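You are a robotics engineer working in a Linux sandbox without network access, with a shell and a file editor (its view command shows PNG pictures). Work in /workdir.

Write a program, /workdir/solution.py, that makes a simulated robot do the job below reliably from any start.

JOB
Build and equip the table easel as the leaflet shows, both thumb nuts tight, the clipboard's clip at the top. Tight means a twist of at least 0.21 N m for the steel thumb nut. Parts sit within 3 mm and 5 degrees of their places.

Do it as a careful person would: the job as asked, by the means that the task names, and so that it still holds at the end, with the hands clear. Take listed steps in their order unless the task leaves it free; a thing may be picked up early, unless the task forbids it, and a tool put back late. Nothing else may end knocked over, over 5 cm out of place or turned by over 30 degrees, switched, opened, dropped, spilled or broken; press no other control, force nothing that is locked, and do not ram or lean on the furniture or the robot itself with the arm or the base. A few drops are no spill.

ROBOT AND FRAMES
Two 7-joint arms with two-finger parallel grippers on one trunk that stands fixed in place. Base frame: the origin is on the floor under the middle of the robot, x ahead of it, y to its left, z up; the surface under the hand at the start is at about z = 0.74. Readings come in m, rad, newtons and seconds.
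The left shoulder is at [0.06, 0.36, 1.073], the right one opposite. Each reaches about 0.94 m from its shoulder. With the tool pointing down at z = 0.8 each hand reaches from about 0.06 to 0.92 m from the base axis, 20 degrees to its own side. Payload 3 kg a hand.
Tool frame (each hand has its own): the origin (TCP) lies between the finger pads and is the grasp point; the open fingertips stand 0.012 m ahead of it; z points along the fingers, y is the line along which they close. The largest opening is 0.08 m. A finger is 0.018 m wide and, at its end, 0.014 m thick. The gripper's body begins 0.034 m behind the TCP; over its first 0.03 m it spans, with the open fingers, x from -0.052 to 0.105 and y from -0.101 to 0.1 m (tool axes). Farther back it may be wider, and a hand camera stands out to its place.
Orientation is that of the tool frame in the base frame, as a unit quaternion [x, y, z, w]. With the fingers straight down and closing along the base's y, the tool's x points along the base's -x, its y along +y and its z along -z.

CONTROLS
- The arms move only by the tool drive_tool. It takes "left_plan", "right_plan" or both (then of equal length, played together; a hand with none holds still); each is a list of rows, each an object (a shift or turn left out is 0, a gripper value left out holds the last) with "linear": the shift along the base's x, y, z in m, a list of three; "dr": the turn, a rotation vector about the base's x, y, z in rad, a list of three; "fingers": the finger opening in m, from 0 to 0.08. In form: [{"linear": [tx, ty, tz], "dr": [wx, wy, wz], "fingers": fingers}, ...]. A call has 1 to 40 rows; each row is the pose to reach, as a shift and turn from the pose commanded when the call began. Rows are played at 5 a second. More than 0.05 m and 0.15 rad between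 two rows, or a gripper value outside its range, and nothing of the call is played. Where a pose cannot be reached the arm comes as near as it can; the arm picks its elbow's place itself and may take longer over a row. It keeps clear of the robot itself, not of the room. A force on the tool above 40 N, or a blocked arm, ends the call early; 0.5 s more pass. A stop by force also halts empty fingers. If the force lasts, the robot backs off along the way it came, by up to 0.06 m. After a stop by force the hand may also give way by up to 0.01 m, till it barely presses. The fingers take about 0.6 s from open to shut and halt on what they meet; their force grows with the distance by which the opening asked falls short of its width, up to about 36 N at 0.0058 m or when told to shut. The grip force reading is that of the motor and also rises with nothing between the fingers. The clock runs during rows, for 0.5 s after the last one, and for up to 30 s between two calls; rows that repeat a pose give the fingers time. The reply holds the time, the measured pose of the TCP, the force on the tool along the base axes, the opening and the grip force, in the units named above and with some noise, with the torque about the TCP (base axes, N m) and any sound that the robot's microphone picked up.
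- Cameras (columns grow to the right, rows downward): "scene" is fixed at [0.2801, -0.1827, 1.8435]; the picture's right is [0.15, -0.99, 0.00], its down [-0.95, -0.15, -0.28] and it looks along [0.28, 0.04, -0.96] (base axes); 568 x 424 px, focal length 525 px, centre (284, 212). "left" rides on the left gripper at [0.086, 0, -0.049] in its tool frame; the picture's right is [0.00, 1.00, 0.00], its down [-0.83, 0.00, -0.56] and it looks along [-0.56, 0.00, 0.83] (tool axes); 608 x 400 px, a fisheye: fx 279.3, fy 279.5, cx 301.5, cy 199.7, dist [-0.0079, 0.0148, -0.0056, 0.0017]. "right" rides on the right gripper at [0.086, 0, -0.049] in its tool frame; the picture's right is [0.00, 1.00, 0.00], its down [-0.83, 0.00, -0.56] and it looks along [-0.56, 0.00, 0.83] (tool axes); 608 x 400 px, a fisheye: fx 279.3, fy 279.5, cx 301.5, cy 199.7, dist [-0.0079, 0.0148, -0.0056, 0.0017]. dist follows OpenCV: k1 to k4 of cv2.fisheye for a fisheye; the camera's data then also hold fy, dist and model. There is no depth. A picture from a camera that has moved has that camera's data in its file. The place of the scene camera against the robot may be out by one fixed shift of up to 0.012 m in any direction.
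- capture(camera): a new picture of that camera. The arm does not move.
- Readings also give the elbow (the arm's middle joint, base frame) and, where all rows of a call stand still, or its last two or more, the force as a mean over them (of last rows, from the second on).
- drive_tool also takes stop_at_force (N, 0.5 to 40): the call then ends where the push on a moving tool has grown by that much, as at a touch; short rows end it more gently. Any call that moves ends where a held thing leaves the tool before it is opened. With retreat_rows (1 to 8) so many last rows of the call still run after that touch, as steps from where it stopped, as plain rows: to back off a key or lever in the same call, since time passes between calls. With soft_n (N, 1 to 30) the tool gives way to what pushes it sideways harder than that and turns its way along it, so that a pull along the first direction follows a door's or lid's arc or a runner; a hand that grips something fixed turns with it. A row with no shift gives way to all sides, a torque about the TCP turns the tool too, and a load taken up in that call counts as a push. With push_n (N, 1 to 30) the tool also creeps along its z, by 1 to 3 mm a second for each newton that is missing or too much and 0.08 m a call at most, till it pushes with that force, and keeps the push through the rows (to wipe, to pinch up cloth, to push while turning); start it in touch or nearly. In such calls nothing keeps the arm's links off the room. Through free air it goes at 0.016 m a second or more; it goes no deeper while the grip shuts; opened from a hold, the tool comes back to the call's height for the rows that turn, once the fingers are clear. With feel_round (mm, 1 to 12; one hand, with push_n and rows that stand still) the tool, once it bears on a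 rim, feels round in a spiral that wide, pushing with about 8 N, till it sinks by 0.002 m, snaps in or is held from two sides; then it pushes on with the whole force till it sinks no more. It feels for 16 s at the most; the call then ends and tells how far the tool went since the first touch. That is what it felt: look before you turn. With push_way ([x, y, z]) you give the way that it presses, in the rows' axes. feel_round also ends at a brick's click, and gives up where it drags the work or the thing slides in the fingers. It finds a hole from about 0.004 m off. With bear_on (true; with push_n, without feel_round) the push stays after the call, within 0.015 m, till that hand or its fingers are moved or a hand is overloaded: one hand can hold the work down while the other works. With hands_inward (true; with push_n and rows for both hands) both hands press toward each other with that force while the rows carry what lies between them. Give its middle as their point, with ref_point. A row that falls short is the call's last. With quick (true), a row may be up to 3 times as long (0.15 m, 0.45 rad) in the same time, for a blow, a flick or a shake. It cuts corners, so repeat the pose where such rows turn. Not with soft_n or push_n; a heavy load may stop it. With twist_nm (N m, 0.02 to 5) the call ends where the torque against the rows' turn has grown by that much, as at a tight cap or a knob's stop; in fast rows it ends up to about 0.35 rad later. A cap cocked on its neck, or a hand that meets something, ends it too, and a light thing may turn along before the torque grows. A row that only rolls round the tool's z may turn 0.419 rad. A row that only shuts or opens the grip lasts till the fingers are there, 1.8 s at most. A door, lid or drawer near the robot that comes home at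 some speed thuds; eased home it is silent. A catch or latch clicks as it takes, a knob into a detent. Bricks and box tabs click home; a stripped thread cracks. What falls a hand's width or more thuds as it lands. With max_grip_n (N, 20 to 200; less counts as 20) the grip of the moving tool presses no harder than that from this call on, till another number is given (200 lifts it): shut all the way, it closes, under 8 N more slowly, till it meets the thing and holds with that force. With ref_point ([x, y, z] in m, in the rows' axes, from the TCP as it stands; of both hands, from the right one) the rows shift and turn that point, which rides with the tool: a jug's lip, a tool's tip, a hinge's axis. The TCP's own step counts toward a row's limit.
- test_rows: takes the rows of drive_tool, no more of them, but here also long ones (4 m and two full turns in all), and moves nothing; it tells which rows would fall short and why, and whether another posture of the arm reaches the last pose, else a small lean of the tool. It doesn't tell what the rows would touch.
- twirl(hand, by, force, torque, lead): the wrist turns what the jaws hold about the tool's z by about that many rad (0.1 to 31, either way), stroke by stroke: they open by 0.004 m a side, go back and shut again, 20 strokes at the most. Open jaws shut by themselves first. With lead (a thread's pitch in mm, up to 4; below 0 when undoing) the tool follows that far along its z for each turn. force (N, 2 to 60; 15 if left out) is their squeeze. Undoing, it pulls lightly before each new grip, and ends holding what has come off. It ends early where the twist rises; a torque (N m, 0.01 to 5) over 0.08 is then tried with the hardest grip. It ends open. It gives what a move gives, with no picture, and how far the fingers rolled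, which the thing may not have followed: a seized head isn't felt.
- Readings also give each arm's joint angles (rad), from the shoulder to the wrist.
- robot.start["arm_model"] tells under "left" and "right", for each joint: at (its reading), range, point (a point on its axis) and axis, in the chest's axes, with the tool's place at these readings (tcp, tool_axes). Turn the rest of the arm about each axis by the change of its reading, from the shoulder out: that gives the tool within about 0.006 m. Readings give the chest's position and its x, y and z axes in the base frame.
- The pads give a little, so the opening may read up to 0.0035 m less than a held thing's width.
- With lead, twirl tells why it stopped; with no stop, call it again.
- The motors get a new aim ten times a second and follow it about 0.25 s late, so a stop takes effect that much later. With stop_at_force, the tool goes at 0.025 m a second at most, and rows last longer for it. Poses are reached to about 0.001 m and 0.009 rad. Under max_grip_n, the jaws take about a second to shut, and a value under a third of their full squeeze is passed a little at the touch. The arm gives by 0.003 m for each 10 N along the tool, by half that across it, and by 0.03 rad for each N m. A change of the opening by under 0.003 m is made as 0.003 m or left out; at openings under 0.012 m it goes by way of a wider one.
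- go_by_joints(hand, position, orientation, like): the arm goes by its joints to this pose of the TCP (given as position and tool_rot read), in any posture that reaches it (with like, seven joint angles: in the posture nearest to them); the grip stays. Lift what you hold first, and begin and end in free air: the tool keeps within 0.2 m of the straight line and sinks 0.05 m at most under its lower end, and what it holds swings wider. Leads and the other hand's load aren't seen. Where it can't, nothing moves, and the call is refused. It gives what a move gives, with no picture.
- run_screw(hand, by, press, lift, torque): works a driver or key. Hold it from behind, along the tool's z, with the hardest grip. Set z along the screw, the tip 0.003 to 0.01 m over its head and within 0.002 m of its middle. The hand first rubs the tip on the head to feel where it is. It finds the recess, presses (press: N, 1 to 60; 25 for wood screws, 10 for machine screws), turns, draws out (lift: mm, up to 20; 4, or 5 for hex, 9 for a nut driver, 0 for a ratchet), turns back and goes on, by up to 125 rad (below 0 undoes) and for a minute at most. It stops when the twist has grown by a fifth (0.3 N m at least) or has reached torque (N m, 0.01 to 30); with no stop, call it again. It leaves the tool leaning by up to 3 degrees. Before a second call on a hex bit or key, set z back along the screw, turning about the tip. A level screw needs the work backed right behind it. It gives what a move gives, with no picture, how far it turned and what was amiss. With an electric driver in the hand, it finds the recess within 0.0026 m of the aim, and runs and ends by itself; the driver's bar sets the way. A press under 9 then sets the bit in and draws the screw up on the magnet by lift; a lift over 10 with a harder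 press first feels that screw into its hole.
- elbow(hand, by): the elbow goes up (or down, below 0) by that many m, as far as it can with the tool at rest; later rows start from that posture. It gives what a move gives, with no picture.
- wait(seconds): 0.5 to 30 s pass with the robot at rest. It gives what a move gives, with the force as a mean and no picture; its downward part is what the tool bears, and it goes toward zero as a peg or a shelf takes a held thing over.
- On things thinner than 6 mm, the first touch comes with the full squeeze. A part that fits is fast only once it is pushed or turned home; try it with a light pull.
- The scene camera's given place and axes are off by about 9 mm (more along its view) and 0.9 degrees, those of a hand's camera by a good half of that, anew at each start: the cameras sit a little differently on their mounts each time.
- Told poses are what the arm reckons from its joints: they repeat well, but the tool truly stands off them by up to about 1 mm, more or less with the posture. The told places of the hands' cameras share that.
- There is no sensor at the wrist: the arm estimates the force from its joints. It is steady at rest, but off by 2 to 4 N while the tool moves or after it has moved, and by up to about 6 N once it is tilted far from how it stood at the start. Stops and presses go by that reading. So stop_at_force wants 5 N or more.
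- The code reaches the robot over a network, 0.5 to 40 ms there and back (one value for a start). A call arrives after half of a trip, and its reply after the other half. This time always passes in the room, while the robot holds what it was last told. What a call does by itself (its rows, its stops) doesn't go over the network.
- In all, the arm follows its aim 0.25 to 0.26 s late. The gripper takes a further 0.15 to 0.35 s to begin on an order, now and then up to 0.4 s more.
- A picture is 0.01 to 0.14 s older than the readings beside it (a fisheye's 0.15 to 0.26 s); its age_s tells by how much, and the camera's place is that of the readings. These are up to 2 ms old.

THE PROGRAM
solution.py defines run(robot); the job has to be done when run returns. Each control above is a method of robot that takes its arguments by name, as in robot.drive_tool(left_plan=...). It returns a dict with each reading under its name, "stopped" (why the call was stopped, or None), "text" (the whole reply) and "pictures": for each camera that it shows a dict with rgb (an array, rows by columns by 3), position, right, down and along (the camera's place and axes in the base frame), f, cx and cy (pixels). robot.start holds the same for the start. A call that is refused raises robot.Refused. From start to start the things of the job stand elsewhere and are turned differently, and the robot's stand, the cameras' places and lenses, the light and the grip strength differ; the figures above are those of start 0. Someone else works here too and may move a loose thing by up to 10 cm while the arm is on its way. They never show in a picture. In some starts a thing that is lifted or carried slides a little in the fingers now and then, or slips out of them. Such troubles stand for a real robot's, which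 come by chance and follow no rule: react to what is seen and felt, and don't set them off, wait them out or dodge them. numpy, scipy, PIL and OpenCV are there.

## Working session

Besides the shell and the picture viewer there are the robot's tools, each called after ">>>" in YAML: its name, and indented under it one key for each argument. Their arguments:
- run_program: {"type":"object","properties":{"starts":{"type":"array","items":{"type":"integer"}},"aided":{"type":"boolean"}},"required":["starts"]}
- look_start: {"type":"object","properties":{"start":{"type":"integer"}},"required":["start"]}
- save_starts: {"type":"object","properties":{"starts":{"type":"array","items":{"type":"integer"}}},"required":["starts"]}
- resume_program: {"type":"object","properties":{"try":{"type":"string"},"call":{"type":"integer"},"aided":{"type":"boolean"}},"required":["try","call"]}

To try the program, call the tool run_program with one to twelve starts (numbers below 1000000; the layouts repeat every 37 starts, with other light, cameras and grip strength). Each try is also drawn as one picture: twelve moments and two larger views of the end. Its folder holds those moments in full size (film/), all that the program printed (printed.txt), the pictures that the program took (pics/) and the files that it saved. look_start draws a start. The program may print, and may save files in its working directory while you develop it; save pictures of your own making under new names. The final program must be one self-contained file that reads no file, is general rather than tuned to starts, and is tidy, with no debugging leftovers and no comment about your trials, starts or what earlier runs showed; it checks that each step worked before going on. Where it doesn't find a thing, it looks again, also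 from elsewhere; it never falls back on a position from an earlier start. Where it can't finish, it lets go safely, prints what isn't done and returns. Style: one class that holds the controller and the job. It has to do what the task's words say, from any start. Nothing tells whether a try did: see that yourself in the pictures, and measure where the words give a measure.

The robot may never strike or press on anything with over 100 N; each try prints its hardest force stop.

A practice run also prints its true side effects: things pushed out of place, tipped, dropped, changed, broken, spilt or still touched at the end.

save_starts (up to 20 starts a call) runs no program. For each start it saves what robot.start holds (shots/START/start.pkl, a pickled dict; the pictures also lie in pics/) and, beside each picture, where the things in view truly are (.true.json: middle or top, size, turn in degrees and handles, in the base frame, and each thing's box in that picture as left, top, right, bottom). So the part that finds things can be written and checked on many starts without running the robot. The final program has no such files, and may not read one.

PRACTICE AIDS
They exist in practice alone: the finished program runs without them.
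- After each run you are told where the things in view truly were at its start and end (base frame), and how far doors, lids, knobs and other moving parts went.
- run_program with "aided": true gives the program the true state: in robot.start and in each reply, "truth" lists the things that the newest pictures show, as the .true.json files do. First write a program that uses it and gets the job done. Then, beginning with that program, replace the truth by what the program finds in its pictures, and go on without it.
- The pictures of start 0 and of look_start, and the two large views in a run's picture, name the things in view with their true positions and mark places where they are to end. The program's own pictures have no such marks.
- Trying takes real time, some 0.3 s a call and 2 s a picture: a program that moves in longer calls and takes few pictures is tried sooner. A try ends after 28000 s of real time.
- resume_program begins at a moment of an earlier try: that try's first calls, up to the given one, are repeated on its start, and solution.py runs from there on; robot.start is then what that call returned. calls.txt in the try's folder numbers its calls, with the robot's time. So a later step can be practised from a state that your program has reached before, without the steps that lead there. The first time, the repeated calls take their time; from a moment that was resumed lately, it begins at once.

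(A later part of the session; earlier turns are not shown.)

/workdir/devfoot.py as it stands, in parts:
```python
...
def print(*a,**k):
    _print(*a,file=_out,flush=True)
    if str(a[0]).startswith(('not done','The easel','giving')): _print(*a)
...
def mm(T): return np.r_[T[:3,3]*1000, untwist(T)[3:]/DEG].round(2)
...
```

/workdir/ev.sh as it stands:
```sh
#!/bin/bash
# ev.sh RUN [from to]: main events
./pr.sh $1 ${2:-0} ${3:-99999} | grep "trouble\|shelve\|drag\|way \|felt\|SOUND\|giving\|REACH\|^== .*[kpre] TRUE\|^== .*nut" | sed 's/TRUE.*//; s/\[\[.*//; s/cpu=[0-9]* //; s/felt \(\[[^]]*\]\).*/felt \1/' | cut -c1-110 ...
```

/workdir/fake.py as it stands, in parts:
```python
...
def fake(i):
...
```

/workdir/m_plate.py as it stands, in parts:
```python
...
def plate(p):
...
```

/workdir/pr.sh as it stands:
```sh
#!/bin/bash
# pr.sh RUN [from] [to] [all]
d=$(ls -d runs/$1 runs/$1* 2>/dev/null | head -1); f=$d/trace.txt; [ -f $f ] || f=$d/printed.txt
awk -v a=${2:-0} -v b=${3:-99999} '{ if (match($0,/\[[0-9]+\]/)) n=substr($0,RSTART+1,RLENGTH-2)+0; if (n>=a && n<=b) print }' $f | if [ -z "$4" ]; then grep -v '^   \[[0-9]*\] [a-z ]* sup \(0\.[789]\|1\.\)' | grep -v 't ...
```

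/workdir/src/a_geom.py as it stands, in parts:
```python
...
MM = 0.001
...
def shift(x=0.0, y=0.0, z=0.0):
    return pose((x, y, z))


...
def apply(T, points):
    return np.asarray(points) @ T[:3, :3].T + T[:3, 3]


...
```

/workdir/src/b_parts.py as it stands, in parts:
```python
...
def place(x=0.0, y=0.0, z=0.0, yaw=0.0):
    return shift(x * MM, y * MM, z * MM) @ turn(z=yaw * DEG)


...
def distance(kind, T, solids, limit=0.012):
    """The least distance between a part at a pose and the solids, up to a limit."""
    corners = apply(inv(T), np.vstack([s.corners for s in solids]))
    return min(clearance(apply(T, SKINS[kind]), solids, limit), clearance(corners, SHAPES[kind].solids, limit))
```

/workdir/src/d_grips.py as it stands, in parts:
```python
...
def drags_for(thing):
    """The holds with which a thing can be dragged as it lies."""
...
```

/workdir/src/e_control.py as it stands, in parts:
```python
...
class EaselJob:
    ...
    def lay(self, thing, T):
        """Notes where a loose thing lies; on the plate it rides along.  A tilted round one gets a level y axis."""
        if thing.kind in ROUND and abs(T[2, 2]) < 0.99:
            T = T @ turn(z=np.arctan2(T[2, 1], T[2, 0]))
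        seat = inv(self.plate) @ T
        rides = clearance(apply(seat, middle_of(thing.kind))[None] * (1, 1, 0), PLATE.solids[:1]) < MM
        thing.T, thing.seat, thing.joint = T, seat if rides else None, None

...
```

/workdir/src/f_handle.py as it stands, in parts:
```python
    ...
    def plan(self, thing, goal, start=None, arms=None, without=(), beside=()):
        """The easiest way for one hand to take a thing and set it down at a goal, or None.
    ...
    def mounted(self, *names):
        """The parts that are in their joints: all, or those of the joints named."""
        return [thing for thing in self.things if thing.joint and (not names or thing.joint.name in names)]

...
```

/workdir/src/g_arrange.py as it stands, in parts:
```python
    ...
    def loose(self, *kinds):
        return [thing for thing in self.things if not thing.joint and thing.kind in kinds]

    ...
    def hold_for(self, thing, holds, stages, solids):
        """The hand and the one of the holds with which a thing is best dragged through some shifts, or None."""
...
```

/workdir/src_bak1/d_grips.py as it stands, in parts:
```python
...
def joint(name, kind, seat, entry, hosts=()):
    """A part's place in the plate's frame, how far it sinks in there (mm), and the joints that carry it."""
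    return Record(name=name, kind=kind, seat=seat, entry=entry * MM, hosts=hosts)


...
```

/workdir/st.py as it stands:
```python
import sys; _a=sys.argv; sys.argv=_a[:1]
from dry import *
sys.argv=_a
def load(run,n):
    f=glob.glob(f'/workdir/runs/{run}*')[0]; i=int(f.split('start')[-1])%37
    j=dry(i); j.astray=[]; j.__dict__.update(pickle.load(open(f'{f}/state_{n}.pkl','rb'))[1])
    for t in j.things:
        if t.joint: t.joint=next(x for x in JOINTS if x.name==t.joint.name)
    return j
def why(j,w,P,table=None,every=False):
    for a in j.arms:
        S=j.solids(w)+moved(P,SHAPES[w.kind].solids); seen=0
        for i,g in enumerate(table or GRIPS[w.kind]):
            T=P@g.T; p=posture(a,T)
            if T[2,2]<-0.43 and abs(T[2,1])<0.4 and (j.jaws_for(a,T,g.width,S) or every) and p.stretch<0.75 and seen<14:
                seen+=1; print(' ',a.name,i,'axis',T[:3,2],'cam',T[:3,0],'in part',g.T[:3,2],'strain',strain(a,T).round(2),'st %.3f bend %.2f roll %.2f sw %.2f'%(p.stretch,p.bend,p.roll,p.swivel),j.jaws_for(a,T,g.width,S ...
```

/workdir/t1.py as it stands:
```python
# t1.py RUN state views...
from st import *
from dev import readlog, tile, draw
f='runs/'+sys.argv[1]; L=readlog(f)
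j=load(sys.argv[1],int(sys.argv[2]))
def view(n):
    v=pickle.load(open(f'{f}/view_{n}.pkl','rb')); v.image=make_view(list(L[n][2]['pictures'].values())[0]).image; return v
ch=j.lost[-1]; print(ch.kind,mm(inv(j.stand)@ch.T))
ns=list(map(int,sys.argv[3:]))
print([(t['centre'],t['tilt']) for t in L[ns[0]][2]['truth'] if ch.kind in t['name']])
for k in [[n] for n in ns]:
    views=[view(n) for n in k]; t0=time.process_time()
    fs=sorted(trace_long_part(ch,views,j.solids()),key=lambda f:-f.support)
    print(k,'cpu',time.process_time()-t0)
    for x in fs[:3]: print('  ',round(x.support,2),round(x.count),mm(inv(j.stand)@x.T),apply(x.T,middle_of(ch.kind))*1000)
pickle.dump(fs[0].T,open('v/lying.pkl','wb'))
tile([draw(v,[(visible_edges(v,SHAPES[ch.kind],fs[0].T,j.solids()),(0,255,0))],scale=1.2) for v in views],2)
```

View /workdir/v/m2.png

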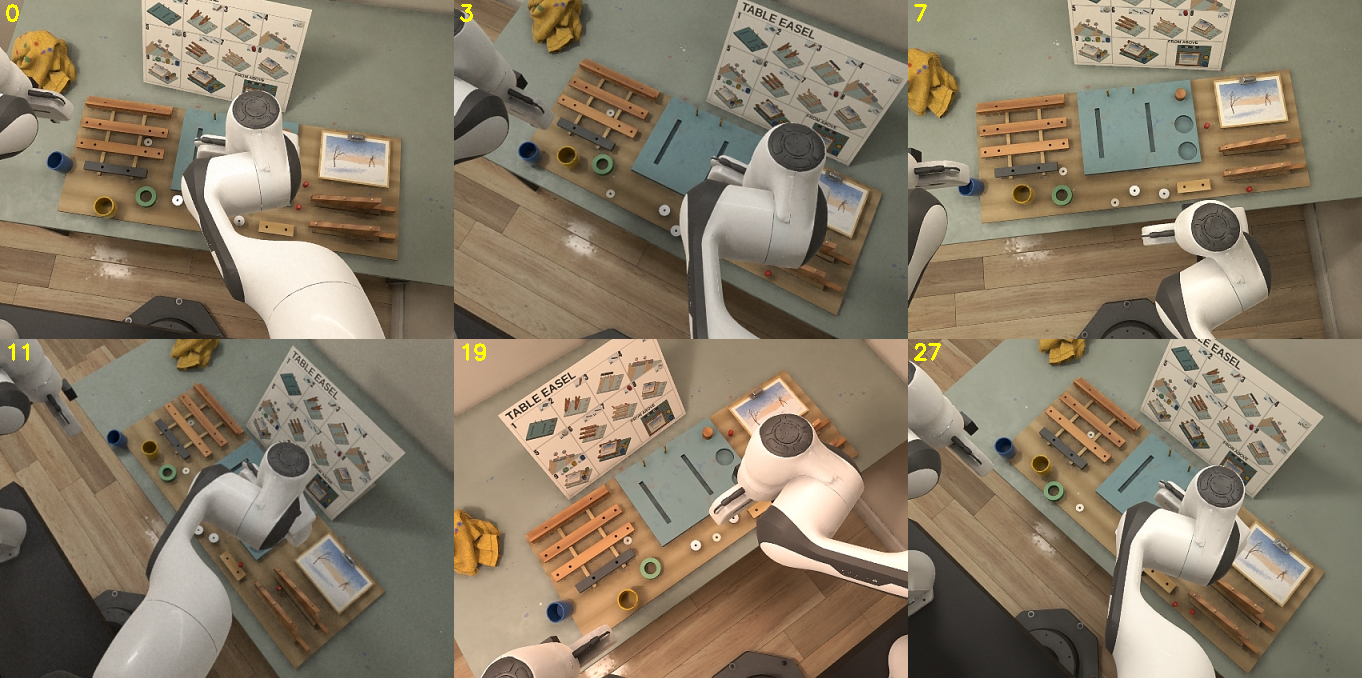

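```bash
cd /workdir; cat > q6.py <<'E'
import sys; sys.argv=sys.argv[:1]
from dry import *
import json
for n,pts in ((7,[(505,255),(528,330),(552,420)]),(0,[(505,352),(503,415)]),(19,[(515,205),(560,270)])):
    j=fake(n); st=pickle.load(open(f'shots/{n}/start.pkl','rb')); p=st['pictures']['scene']
    for u,v in pts:
        d=np.array(p['along'])+(u-p['cx'])/p['f']*np.array(p['right'])+(v-p['cy'])/p['f']*np.array(p['down']); o=np.array(p['position'])
        q=o+d*(0-o[2])/d[2]; print(n,'floor',apply(inv(j.stand),q)*1000)
for n in range(0,37,3):
    j=fake(n)
    for f in glob.glob(f'shots/{n}/**/*scene*.true.json',recursive=True):
        T=json.load(open(f)); T=T if isinstance(T,list) else T.get('things',T)
        for t in T:
            if 'smock' in str(t): print(n,apply(inv(j.stand),np.array(t.get('centre',t.get('top'))))*1000,t['size'])
    st=pickle.load(open(f'shots/{n}/start.pkl','rb')); p=st['pictures']['scene']; im=p['rgb'].astype(float)
    m=(im[...,0]>1.15*im[...,1]*0.95)&(im[...,2]<0.42*im[...,1])&(im[...,0]>60)
    v,u=np.nonzero(cv2.morphologyEx(m.astype(np.uint8),cv2.MORPH_OPEN,np.ones((3,3))))
    d=np.array(p['along'])+((u-p['cx'])/p['f'])[:,None]*np.array(p['right'])+((v-p['cy'])/p['f'])[:,None]*np.array(p['down']); o=np.array(p['position'])
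    q=apply(inv(j.stand),o+d*((0.76-o[2])/d[:,2])[:,None])*1000; q=q[q[:,1]>440]
    if len(q): print(n,'stand',mm(j.stand)[:2],'smock',q.min(0)[:2].round(),q.max(0)[:2].round())
E
python q6.py 2>&1 | tail -30
```

```text
7 floor [-209.55 -802.96 -765.  ]
7 floor [-478.02 -835.51 -765.  ]
7 floor [-781.87 -860.31 -765.  ]
0 floor [-189.49 -790.15 -765.  ]
0 floor [-391.76 -790.79 -765.  ]
19 floor [-394.82 -849.67 -765.  ]
19 floor [-676.98 -817.9  -765.  ]
0 stand [ 625. -127.] smock [130. 481.] [303. 633.]
3 stand [775.  23.] smock [105. 474.] [272. 623.]
6 stand [775.  23.] smock [109. 478.] [287. 572.]
9 stand [675. -77.] smock [ 94. 467.] [271. 617.]
15 stand [ 725. -177.] smock [138. 468.] [272. 598.]
18 stand [ 775. -127.] smock [118. 479.] [313. 625.]
21 stand [825.  23.] smock [116. 447.] [257. 544.]
24 stand [675. -77.] smock [134. 456.] [270. 595.]
27 stand [675.  23.] smock [101. 454.] [195. 543.]
30 stand [625. -27.] smock [110. 482.] [297. 643.]
33 stand [ 725. -177.] smock [167. 494.] [223. 527.]
36 stand [675. -77.] smock [ 97. 483.] [282. 625.]
```

```bash
cd /workdir; for n in 10 34 5; do echo "--- $n"; ./pr.sh 036_start$n | grep "INJECT\|found\|trouble\|shelve\|drag" | uniq | tail -12 | cut -c1-150; done
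```

```text
--- 10
 [204] found slat [ 26.35 281.68 -6.3 -0.03 -0.75 -8.93] 0.91 315 TRUE d=[-0.1 -0.5 -1. ] tilt 0 vs 1
== [204] t=468 cpu=121 found
 [242] INJECT drop ledge share 0.80 at [-41.27 68.58 76.76 0.22 -19.34 0.01]
trouble: the ledge slipped out of the fingers
 [252] found ledge [-55.99 49.12 42.38 0.11 -18.8 0.05] 0.82 346 TRUE d=[ 0.1 -0.1 -0.1] tilt 20 vs 19
== [252] t=589 cpu=160 found
 [252] shelve ledge left [-56. 271. -6. 0. 0. -0.] [ 0. 106. 14.68 7.85 7.85 -89.75]
 [322] INJECT drop peg share 0.67 at [-67.45 -77.17 71.97 -0.08 -12.3 -0.36]
trouble: the peg slipped out of the fingers
 [332] found peg [-34.43 -77.53 8.07 44.82 83.78 -43.01] 0.87 84 TRUE d=[-0. -0.3 -0.2] tilt 90 vs 92
== [332] t=755 cpu=206 found
trouble: the right peg is out of reach wherever the plate stands
--- 34
 [46] found nut [-170.11 -7.59 -15.53 0.18 -0.01 -0.02] 0.88 113 TRUE d=[ 0.2 0.4 -0.6] tilt 0 vs 0
 [52] found blue cup [-213.77 396.32 -16.07 -30.41 0.85 177.33] 0.83 199 TRUE d=[-1.3 -0.5 -0.4] tilt 21 vs 19
== [52] t=127 cpu=32 found
 [231] INJECT drop slat share 0.38 at [-32.79 204.06 74.69 -0.21 -5.84 -0.04]
trouble: the slat slipped out of the fingers
 [241] found slat [-45.99 199.02 2.43 0.17 -8.38 -1.23] 0.93 313 TRUE d=[ 0.5 0. -0.6] tilt 8 vs 8
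== [241] t=580 cpu=134 found
 [327] INJECT drop peg share 0.79 at [ -50.8 -118.52 75.7 -0.35 -15.41 -0.13]
trouble: the peg slipped out of the fingers
 [337] found peg [ -53.82 -112.06 8.04 3.1 90.05 -3.1 ] 0.88 84 TRUE d=[-0.5 0. -0. ] tilt 90 vs 90
== [337] t=783 cpu=189 found
trouble: the right peg is out of reach wherever the plate stands
--- 5
 [30] found tape [-193.65 182.61 -15.51 -0.11 -0.05 -0.01] 0.94 192 TRUE d=[ 0.4 0.2 -0. ] tilt 0 vs 0
 [30] found nut [-160.79 -60.17 -15.69 0.24 0.04 -0.01] 0.88 171 TRUE d=[ 0.3 0.4 -0.7] tilt 0 vs 0
 [35] found yellow cup [-159.74 279.82 -15.31 0.02 0.08 -0.01] 0.95 227 TRUE d=[ 0.4 0.4 -0.3] tilt 0 vs 0
 [40] found peg [-194.88 -249.74 -15.43 -0.05 0.19 -0.01] 0.93 89 TRUE d=[ 0.3 -0.1 -0.5] tilt 0 vs 0
 [44] found peg [-204.96 -177.24 -15.39 -0.01 0.07 -0.01] 0.94 91 TRUE d=[ 0.2 0.4 -0.4] tilt 0 vs 0
 [49] found blue cup [-159.65 419.5 -17.87 -11.69 16.4 106.47] 0.92 220 TRUE d=[-0.5 -0. -0.9] tilt 17 vs 17
 [74] found nut [-169.36 -7.83 -15.49 0. -0.06 -0.01] 0.88 113 TRUE d=[ 0.8 -0.2 -0.5] tilt 0 vs 0
== [74] t=187 cpu=57 found
 [169] INJECT drop washer share 0.76 at [ 22.32 8.42 57.43 4.32 -15.71 166.38]
trouble: the washer slipped out of the fingers
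 [179] found washer [31.72 4.78 0.93 0.06 -0.07 -0.01] 1.0 96 TRUE d=[-0.2 -0.6 0.4] tilt 0 vs 0
== [179] t=468 cpu=132 found
```

```bash
cd /workdir; ./pr.sh 036_start5 179 260 | cut -c1-130 | head -24; ls runs/036_start5 | grep state | tr '\n' ' '; for n in 30 12 27; do echo "--- $n"; ./pr.sh 036_start$n | grep "INJECT\|found [a-z]\|trouble\|shelve\|drag\|SOUND\|stopped" | uniq | tail -14 | cut -c1-130; done
```

```text
 [179] found washer [31.72 4.78 0.93 0.06 -0.07 -0.01] 1.0 96 TRUE d=[-0.2 -0.6 0.4] tilt 0 vs 0
== [179] t=468 cpu=132 found
 [179] way 5 [0. 0. 0. 0. 0. 0.]
 [179] handle left [10. 70. 54.3 -0. -0. 0. ] 0.054
 [186] plate [-19.5 7.14 0.46 -0.22 -0.09 7.51] 0.0117 [-2.2 -2.3 2.1] [ 0.28 -0.32 0.11]
 [188] plate [-3.26 0.64 0.29 0. -0.19 2.34] 0.0117 [-3. 1.5 2.7] [ 0.32 -0.14 0.41]
 [190] plate [ 0.79 -0.83 0.21 0.08 -0.19 0.77] 0.0118 [-2.2 -2.6 0.6] [ 0.34 -0.11 0.69]
 [192] plate [ 0.9 -0.48 0.25 -0.04 -0.18 0.57] 0.0119 [-3.1 -4.5 2.6] [ 0.33 -0.19 0.95]
 [194] plate [ 0.97 -0.01 0.52 -0.22 -0.12 0.53] 0.012 [-2.4 -5. 2.8] [ 0.42 -0.24 0.93]
 [196] plate [ 0.81 0.13 0.31 -0.13 -0.16 0.42] 0.012 [ 0.7 -5.5 2.4] [ 0.3 -0.08 0.94]
 [198] plate [ 0.84 0.27 0.53 -0.15 -0.2 0.49] 0.0122 [ 0.5 -4.9 2.3] [ 0.31 -0.21 1.02]
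 [200] plate [ 0.79 0.17 0.27 -0.1 -0.22 0.4 ] 0.0123 [ 0.7 -5.1 2. ] [ 0.31 -0.22 0.92]
 [202] plate [ 0.72 0.06 0.37 -0.16 -0.24 0.43] 0.0123 [ 1.3 -4.2 2.2] [ 0.37 -0.22 0.91]
== [206] t=528 cpu=746 slid
 [206] recover
== [207] t=530 cpu=746 recovered
 [207] way 5 [-20. 5. 0. 0. 0. 7.5]
 [207] handle left [-55. 70. 30.3 -0. -0. 0. ] 0.078
 [213] plate [ 1.13 0.17 0.15 -0.19 -0.01 0.58] 0.0117 [-2.2 -0.8 3.3] [ 0.18 -0.38 0.07]
 [215] easel sup 0.67 n 169 d [-0.44 -0.76 -0.28 0.18 -0.18 -0.75]
 [215] plate [-15.07 0.62 0.06 -0.05 -0.19 3.96] 0.0117 [ 1.8 -0.3 1.4] [ 0.15 -0.13 -0.18]
 [217] plate [-21.73 2.48 0. -0.06 -0.06 6.03] 0.0117 [ 0.4 -2.6 0.1] [ 0.09 -0.02 -0.63]
 [219] plate [-21.77 3.25 0.05 -0.12 -0.05 6.39] 0.0119 [-1.3 -3.6 -0.9] [ 0.02 -0.08 -0.78]
 [221] plate [-21.85 3.28 0.17 -0.12 -0.22 6.33] 0.0122 [-0.7 -4.7 -0.1] [ 0.02 0.09 -0.85]
state_110.pkl state_129.pkl state_143.pkl state_158.pkl state_173.pkl state_179.pkl state_206.pkl state_207.pkl state_230.pkl state_231.pkl state_257.pkl state_258.pkl state_279.pkl state_280.pkl state_306.pkl state_307.pkl state_332.pkl state_333.pkl state_359.pkl state_360.pkl state_375.pkl state_376.pkl state_399.pkl state_400.pkl state_74.pkl state_92.pkl --- 30
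 [55] found nut [-170.4 -7.95 -16.04 -0.16 -0.01 -0.05] 0.87 113 TRUE d=[ 0.1 -0.3 -0.7] tilt 0 vs 0
 [104] INJECT drop bar share 0.53 at [ 95.17 175.79 35.44 0.19 -0.13 0.07]
trouble: the bar slipped out of the fingers
 [114] found bar [ 96.03 160.09 21.34 -0.19 -0.06 0.15] 0.95 234 TRUE d=[ 0.3 -1.1 -1.3] tilt 0 vs 0
trouble: the washer isn't where it was
 [158] found washer [-129.69 150.47 -15.71 0.08 -0.1 -0.05] 0.97 93 TRUE d=[1.6 0.1 0.1] tilt 0 vs 0
 [166] INJECT drop washer share 0.13 at [-109.33 134.11 27.32 0.19 -0.07 2.42]
trouble: the washer slipped out of the fingers
 [176] found washer [-100.48 146.75 -15.77 0.12 -0.13 -0.05] 0.96 92 TRUE d=[ 0.8 -0.6 0.1] tilt 180 vs 0
 [272] INJECT drop ledge share 0.76 at [-27.51 87.54 82.08 0.3 -18.62 0.22]
trouble: the ledge slipped out of the fingers
 [282] found ledge [-70.78 93.41 45.59 -17.31 -84.04 18.56] 0.93 391 TRUE d=[ 0.6 -0.9 -0.9] tilt 85 vs 85
 [395] INJECT drop clipboard share 0.75 at [-18.34 -96.19 109.78 -0.32 -10.41 -0.01]
trouble: the clipboard slipped out of the fingers
--- 12
 [491] shelve peg left [ 16.67 171.67 -16. 0. 0. -0. ] [ 0. 0. 25.9 18.82 -0. 179.01]
trouble: the peg isn't where it was
 [564] found peg [ -41.13 -235.22 -21.21 -0.29 0.43 -120. ] 0.81 76 TRUE d=[ 0. -0.1 -6.1] tilt 180 vs 0
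trouble: the top slat isn't seen in its place
 [596] shelve peg right [ -43.33 -236.33 -16. 0. 0. -0. ] [ -0.3 -0.37 24.73 14.09 1.59 -164.51]
trouble: the peg isn't where it was
trouble: the top slat doesn't sit in its place
 [618] found slat [ 21.23 -1.46 74.95 2.36 -30.22 14.03] 0.74 262 TRUE d=[ 0.5 -0.7 -0.6] tilt 20 vs 30
 [622] found peg [ -42.59 -235.74 -20.68 -0.29 -0.17 -60.03] 0.82 77 TRUE d=[ 0.4 0.5 -5.6] tilt 180 vs 0
 [636] found peg [ -7.26 101.79 73.43 25.73 -4.44 -134.52] 0.92 79 TRUE d=[-0.5 -0. -0.3] tilt 20 vs 20
 [636] shelve peg left [ -7.33 171.67 -16. 0. 0. -0. ] [ 0. 0. 25.9 18.82 -0. 179.01]
trouble: the top slat isn't seen in its place
 [796] shelve peg right [ -43.33 -236.33 -16. 0. 0. -0. ] [ 0.14 0.23 25.97 1.17 11.41 -15.04]
trouble: the top slat doesn't sit in its place
--- 27
 [30] found tape [-188.86 207.25 -15.57 -0.04 -0.03 -0.05] 0.95 200 TRUE d=[-0. 0.1 -0.2] tilt 0 vs 0
 [30] found nut [-188.74 -108.93 -15.83 -0.03 -0.03 -0.05] 0.94 107 TRUE d=[ 0.3 0.9 -0.9] tilt 0 vs 0
 [35] found washer [ 5.8 250.69 -15.81 -0.16 0.03 -0.05] 1.0 79 TRUE d=[-0.4 -0.3 -0.4] tilt 0 vs 0
 [35] found nut [-153.77 -8.96 -15.56 0.08 0.08 -0.05] 0.91 110 TRUE d=[ 0.2 0.9 -0.6] tilt 0 vs 0
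 [35] found peg [-187.17 -284.91 -15.39 -0.09 -0.06 -0.05] 0.91 85 TRUE d=[ 0. 0.9 -0.5] tilt 0 vs 0
 [39] found yellow cup [-160. 278.99 -15.94 -0.05 0.1 -0.05] 0.95 228 TRUE d=[-0.2 -0.2 -1. ] tilt 0 vs 0
 [43] found peg [-202.67 -240.96 -15.45 0. -0.16 -0.05] 0.88 84 TRUE d=[-0.5 -0.2 -0.5] tilt 0 vs 0
 [48] found blue cup [-189.69 393.94 -16.07 -0.19 0.07 -0.05] 0.95 227 TRUE d=[ 0. -0.2 -1.2] tilt 0 vs 0
 [85] drag washer left [-0. 0.02 0. ] [ 4.15 1.68 17.34 0.16 -0.03 -0. ]
 [175] INJECT drop nut share 0.21 at [-147.8 -90.66 45.46 -1.9 -0.29 -13.98]
trouble: the nut slipped out of the fingers
 [185] found nut [-172.14 -81.3 0.46 0.07 179.63 -0.42] 0.85 116 TRUE d=[-0. -0.5 -0.6] tilt 180 vs 180
 [203] shelve nut right [-199.99 142.62 1.82 0.04 108. -0.03] [ 3.32 1.92 0.4 -147.47 -39.51 -68.76]
 [217] SOUND [('heard', 'thud')]
```

```bash
cd /workdir; ./pr.sh 036_start30 395 420 all | cut -c1-120 | head; ls runs/036_start30 | grep "state_[34]\|view_40" | tr '\n' ' '; cat slips.py | head -30
```

```text
 [395] INJECT drop clipboard share 0.75 at [-18.34 -96.19 109.78 -0.32 -10.41 -0.01]
trouble: the clipboard slipped out of the fingers
 [398] recover
== [399] t=902 cpu=271 recovered
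 [403] easel sup 0.53 n 687 d [-0.8 -0.17 -0.72 -0.27 0.36 0.16]
state_304.pkl state_320.pkl state_351.pkl state_383.pkl state_399.pkl view_40.pkl view_401.pkl view_403.pkl view_405.pkl view_407.pkl view_409.pkl import sys,glob,pickle,numpy as np,re
from dev import readlog
np.set_printoptions(precision=0,suppress=True,linewidth=200)
for f in sorted(glob.glob('runs/0*')):
    if len(sys.argv)>1 and not any(f.startswith('runs/'+a) for a in sys.argv[1:]): continue
    try: tr=open(f+'/trace.txt').read()
    except Exception:
        try: tr=open(f+'/printed.txt').read()
        except Exception: continue
    if 'left the tool' not in tr and 'slipped' not in tr: continue
    kinds=re.findall(r'the (\w+ ?\w*) slipped',tr)
    L=readlog(f); k=0
    for i,(n,kw,r) in enumerate(L):
        if 'left the tool' in str(r.get('stopped')):
            arm='left' if 'left_plan' in kw else 'right'; rows=kw[arm+'_plan']
            prev=next(x[2] for x in L[i-1::-1] if 'left_position' in x[2]); p0=np.array(prev[arm+'_position'])
            g=next(x[2] for x in L[i-1::-1] if 'max_grip_n' in x[1])
            row=int(re.search(r'row (\d+)',r['stopped'])[1]) if 'row ' in r['stopped'] else -1
            kind=kinds[k] if k<len(kinds) else '?'; k+=1
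            P=np.array([p0+x.get('linear',0) for x in rows]); end=np.array(r[arm+'_position'])
            print(f,i,kind,'row',row,'of',len(rows),'since grip %.1f'%(r['time_s']-g['time_s']),'dist %.0f'%(1000*np.linalg.norm(end-g[arm+'_position'])),'end',end*1000,'heard',r.get('heard'))
            for x in L[i+1:i+40]:
                ts=[t for t in (x[2].get('truth') or []) if kind.split()[0] in t['name']] if x[2].get('pictures') else []
                if ts:
                    t=min(ts,key=lambda t:np.linalg.norm(P[:row+1,:2]-t['centre'][:2],axis=1).min()); d=np.linalg.norm(P[:,:2]-t['centre'][:2],axis=1)
                    print('     lands',np.array(t['centre'])*1000,'tilt',t['tilt'],'nearest row',d.argmin()+1,'off %.0f'%(1000*d.min()),'from end %.0f'%(1000*np.linalg.norm(end[:2]-t['centre'][:2])),'end row',np.linalg.norm(P-end,axis=1).argmin()+1); break
```

```bash
cd /workdir; python t1.py 036_start30 399 401 403 2>&1 | tail -12
```

```text
clipboard [-27.3 -46.6 103.   -0.2 -15.8  -0.2]
[([0.586, -0.11, 0.846], 27)]
[401] cpu 4.371390882
   0.46 89 [-22.6 -12.3  81.1  -1.9 -17.9  -0.6] [599.27 -39.19 856.64]
   0.38 70 [-22.  -69.4  71.8  -2.2 -12.1   0.7] [600.98 -96.23 847.67]
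   0.36 69 [-22.5  -8.6  82.9  -3.7 -18.8   0.6] [599.11 -35.14 858.42]
[403] cpu 4.223624217
   0.51 116 [-26.7 -88.2  83.3  -2.9 -21.9   1.2] [ 594.4  -114.95  858.57]
   0.43 96 [-17.7 -39.7  85.4   0.8  -6.7  -0.6] [606.42 -67.1  861.46]
   0.41 94 [-27.6 -92.5  87.8  -4.8 -24.8   2.4] [ 593.01 -118.92  862.85]
```

View /workdir/v/m1.png

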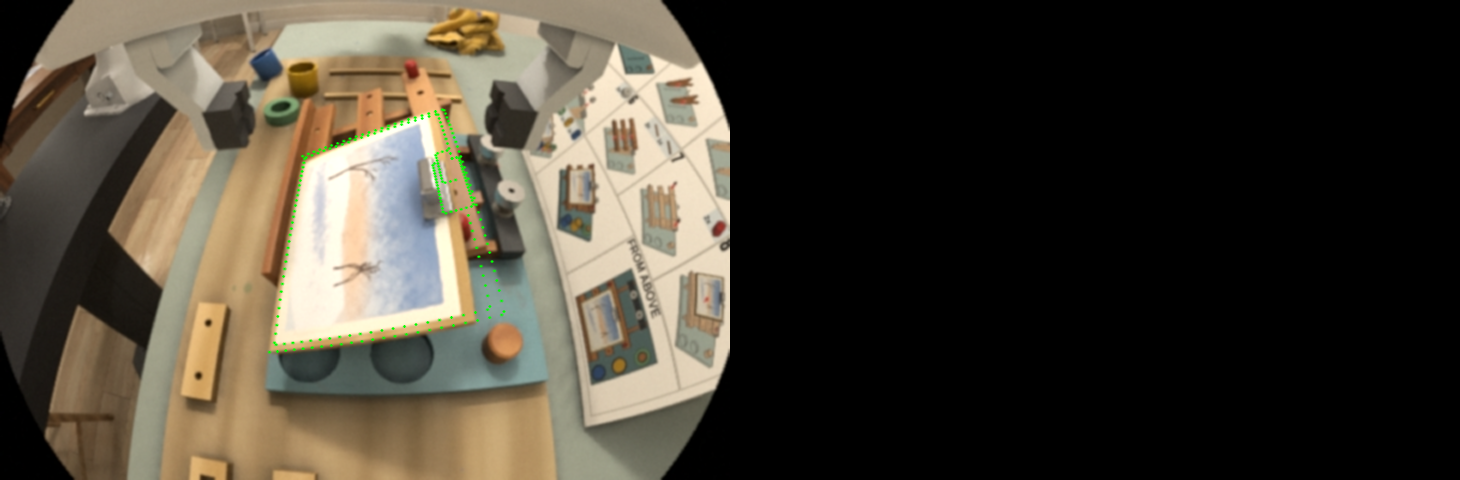

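```bash
cd /workdir; timeout 500 python slips.py 035 033 032 031 030 02 2>&1 | sed 's/runs\///; s/heard None//' | paste - - | cut -c1-200 | tail -40
```

```text
021_start4 14 ? row 13 of 21 since grip 9.1 dist 224 end [588. -84. 829.] 	026_start9 273 nut row 4 of 40 since grip 9.2 dist 48 end [529. -81. 811.] 
     lands [512. -84. 757.] tilt 0 nearest row 1 off 3 from end 17 end row 4	026_start9 289 nut row 23 of 39 since grip 11.7 dist 197 end [689. -55. 853.] 
     lands [674. -57. 773.] tilt 0 nearest row 21 off 1 from end 15 end row 23	026_start9 561 slat row 7 of 28 since grip 7.4 dist 116 end [699. 137. 866.] 
     lands [704. 155. 767.] tilt 2 nearest row 4 off 4 from end 19 end row 6	027_start38 688 peg row 9 of 30 since grip 9.8 dist 66 end [ 638. -161.  835.] 
     lands [ 632. -165.  763.] tilt 0 nearest row 7 off 5 from end 7 end row 9	028_start52 428 bar row 4 of 31 since grip 6.6 dist 57 end [669.  56. 794.] 
     lands [662.  75. 765.] tilt 0 nearest row 2 off 5 from end 20 end row 4	028_start94 142 bar row 6 of 7 since grip 1.4 dist 18 end [596. 150. 786.] 
     lands [596. 150. 765.] tilt 0 nearest row 4 off 1 from end 0 end row 4	028_start94 199 washer row 23 of 27 since grip 8.4 dist 174 end [593.  52. 783.] 
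     lands [604.  58. 751.] tilt 0 nearest row 21 off 4 from end 13 end row 22	031_start39 217 nut row 6 of 18 since grip 4.9 dist 80 end [681.  66. 834.] 
     lands [660.  86. 762.] tilt 90 nearest row 2 off 7 from end 29 end row 6	031_start42 62 cheek row 34 of 40 since grip 13.7 dist 178 end [ 628. -214.  859.] 
     lands [ 678. -311.  770.] tilt 90 nearest row 22 off 70 from end 109 end row 33	031_start88 181 nut row 7 of 19 since grip 5.0 dist 61 end [ 666. -188.  800.] 
     lands [ 650. -198.  757.] tilt 0 nearest row 4 off 1 from end 19 end row 6	031_start88 730 peg row 13 of 40 since grip 9.1 dist 120 end [ 696. -295.  824.] 
     lands [ 694. -295.  756.] tilt 90 nearest row 13 off 4 from end 2 end row 13	032_start42 9 cheek row 38 of 40 since grip 15.0 dist 264 end [ 647. -130.  860.] 
     lands [ 520. -385.  802.] tilt 0 nearest row 1 off 71 from end 285 end row 38	035_start21 307 nut row 5 of 26 since grip 8.7 dist 50 end [586.  15. 834.] 
     lands [580.  18. 776.] tilt 42 nearest row 1 off 4 from end 7 end row 5	035_start21 637 slat row 6 of 6 since grip 1.5 dist 18 end [850. 339. 790.] 
     lands [850. 299. 764.] tilt 0 nearest row 1 off 40 from end 40 end row 3	035_start21 847 tape row 5 of 6 since grip 1.2 dist 18 end [647.  69. 784.] 
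     lands [640.  68. 758.] tilt 0 nearest row 1 off 7 from end 7 end row 3	035_start28 511 slat row 6 of 6 since grip 1.4 dist 18 end [754. 199. 787.] 
     lands [753. 199. 764.] tilt 0 nearest row 3 off 1 from end 1 end row 3	035_start32 197 nut row 14 of 40 since grip 16.8 dist 108 end [590. -14. 831.] 
     lands [582. -19. 773.] tilt 0 nearest row 12 off 4 from end 10 end row 13	035_start32 214 nut row 8 of 40 since grip 11.8 dist 85 end [531. -67. 817.] 
     lands [515. -74. 757.] tilt 0 nearest row 5 off 3 from end 17 end row 7	035_start33 594 tape row 29 of 40 since grip 19.2 dist 325 end [ 585. -303.  849.] 
     lands [ 562. -295.  768.] tilt 22 nearest row 26 off 6 from end 24 end row 28	035_start34 559 clipboard row 6 of 34 since grip 13.3 dist 90 end [ 758. -358.  826.] 
     lands [ 709. -381.  771.] tilt 0 nearest row 5 off 54 from end 54 end row 6	035_start35 148 bar row 7 of 34 since grip 12.2 dist 80 end [706. 205. 796.] 
     lands [679. 222. 770.] tilt 26 nearest row 4 off 4 from end 32 end row 7	
```

```bash
cd /workdir; cat > q7.py <<'E'
from st import *
j=load(sys.argv[1],int(sys.argv[2])); kind=sys.argv[3]
for a in j.arms: a.aimed=a.tool
print(mm(inv(j.stand)@j.plate),[t.joint.name for t in j.mounted()])
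n=j.loose(kind)[0]; j.things=[t for t in j.things if t is n or t.seat is None or t.joint]
j.pull=lambda *a:None
for x in range(125,-111,-15):
    row=''
    for y in range(135,-136,-15):
        T=j.plate@place(x,y,0 if x<124 and y<122 else -16); j.lay(n,T)
        if distance(kind,shift(z=1*MM)@T,j.solids(n))<0.3*MM: row+='#'; continue
        if j.plan(n,T): row+='.'; continue
        solids=j.solids(n)
        row+='d' if j.hold_for(n,drags_for(n)[::3],[np.eye(4)],solids) else 'X'
    print('%4d'%x,row,flush=True)
E
ls runs/035_start32 runs/035_start21 | grep state | tr '\n' ' '; ./ev.sh 035_start32 | cut -c1-900
```

```text
state_132.pkl state_150.pkl state_177.pkl state_222.pkl state_239.pkl state_244.pkl state_250.pkl state_267.pkl state_290.pkl state_293.pkl state_299.pkl state_309.pkl state_315.pkl state_330.pkl state_420.pkl state_428.pkl state_434.pkl state_442.pkl state_448.pkl state_464.pkl state_48.pkl state_554.pkl state_594.pkl state_607.pkl state_624.pkl state_639.pkl state_645.pkl state_653.pkl state_667.pkl state_677.pkl state_683.pkl state_693.pkl state_699.pkl state_715.pkl state_757.pkl state_789.pkl state_807.pkl state_824.pkl state_849.pkl state_855.pkl state_872.pkl state_902.pkl state_922.pkl state_955.pkl state_987.pkl state_992.pkl state_994.pkl state_134.pkl state_153.pkl state_171.pkl state_188.pkl state_199.pkl state_205.pkl state_216.pkl state_222.pkl state_243.pkl state_362.pkl state_47.pkl state_482.pkl state_509.pkl state_526.pkl state_540.pkl state_560.pkl state_596.pkl state_626.pkl state_650.pkl state_66.pkl state_671.pkl state_689.pkl state_707.pkl state_712.pkl state_713.pkl state_82.pkl  [62] felt [-1.23 0.23 -0.43 0.6 0.68 -0.2 ]; [66] t=180 left cheek ; [82] t=218 right cheek ; [82] way 5 [-20. 10. 0. 0. 0. 5.]; [82] drag washer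 left [-0. -0.02 0. ] [-0. -0.02 17.31 0.06 -0.02 -0. ]; [96] shelve washer left [-61.88 9.13 0.34 0.16 -0.08 0.01] [ 0. 0. 15.2 0. 12. 0. ]; [153] t=365 clamp bar ; [171] t=402 left washer ; [188] t=443 right washer ;trouble: the nut slipped out of the fingers; [362] t=858 left nut ; [482] t=1144 right nut ; [482] way 5 [0. 0. 0. 0. 0. 0.]; [560] t=1291 ledge ; [671] t=1482 tape ; [689] t=1531 yellow cup ; [707] t=1582 blue cup ;
```

```bash
cd /workdir; time timeout 550 python q7.py 035_start32 188 nut
```

```text
[-19.2  11.4  -0.1  -0.2  -0.1   4.1] ['left cheek', 'right cheek', 'clamp bar', 'right washer', 'left washer']
 125 ###################
 110 #..#############...
  95 #..#############...
  80 #..#############...
  65 #.dX##XddddXX##Xd..
  50 #.dX##XXdddXX##Xd..
  35 #.dX##XddXddX##Xd..
  20 #..X##dddXddX##X...
   5 #..d##.ddddd.##d...
 -10 #...##..ddd..##....
 -25 #...##...d...##....
 -40 #...##.......##....
 -55 #...##.......##....
 -70 #...##.......##....
 -85 #...##.......##....
-100 #...##.......##....
real	2m21.438s
user	2m21.340s
sys	0m0.058s
```

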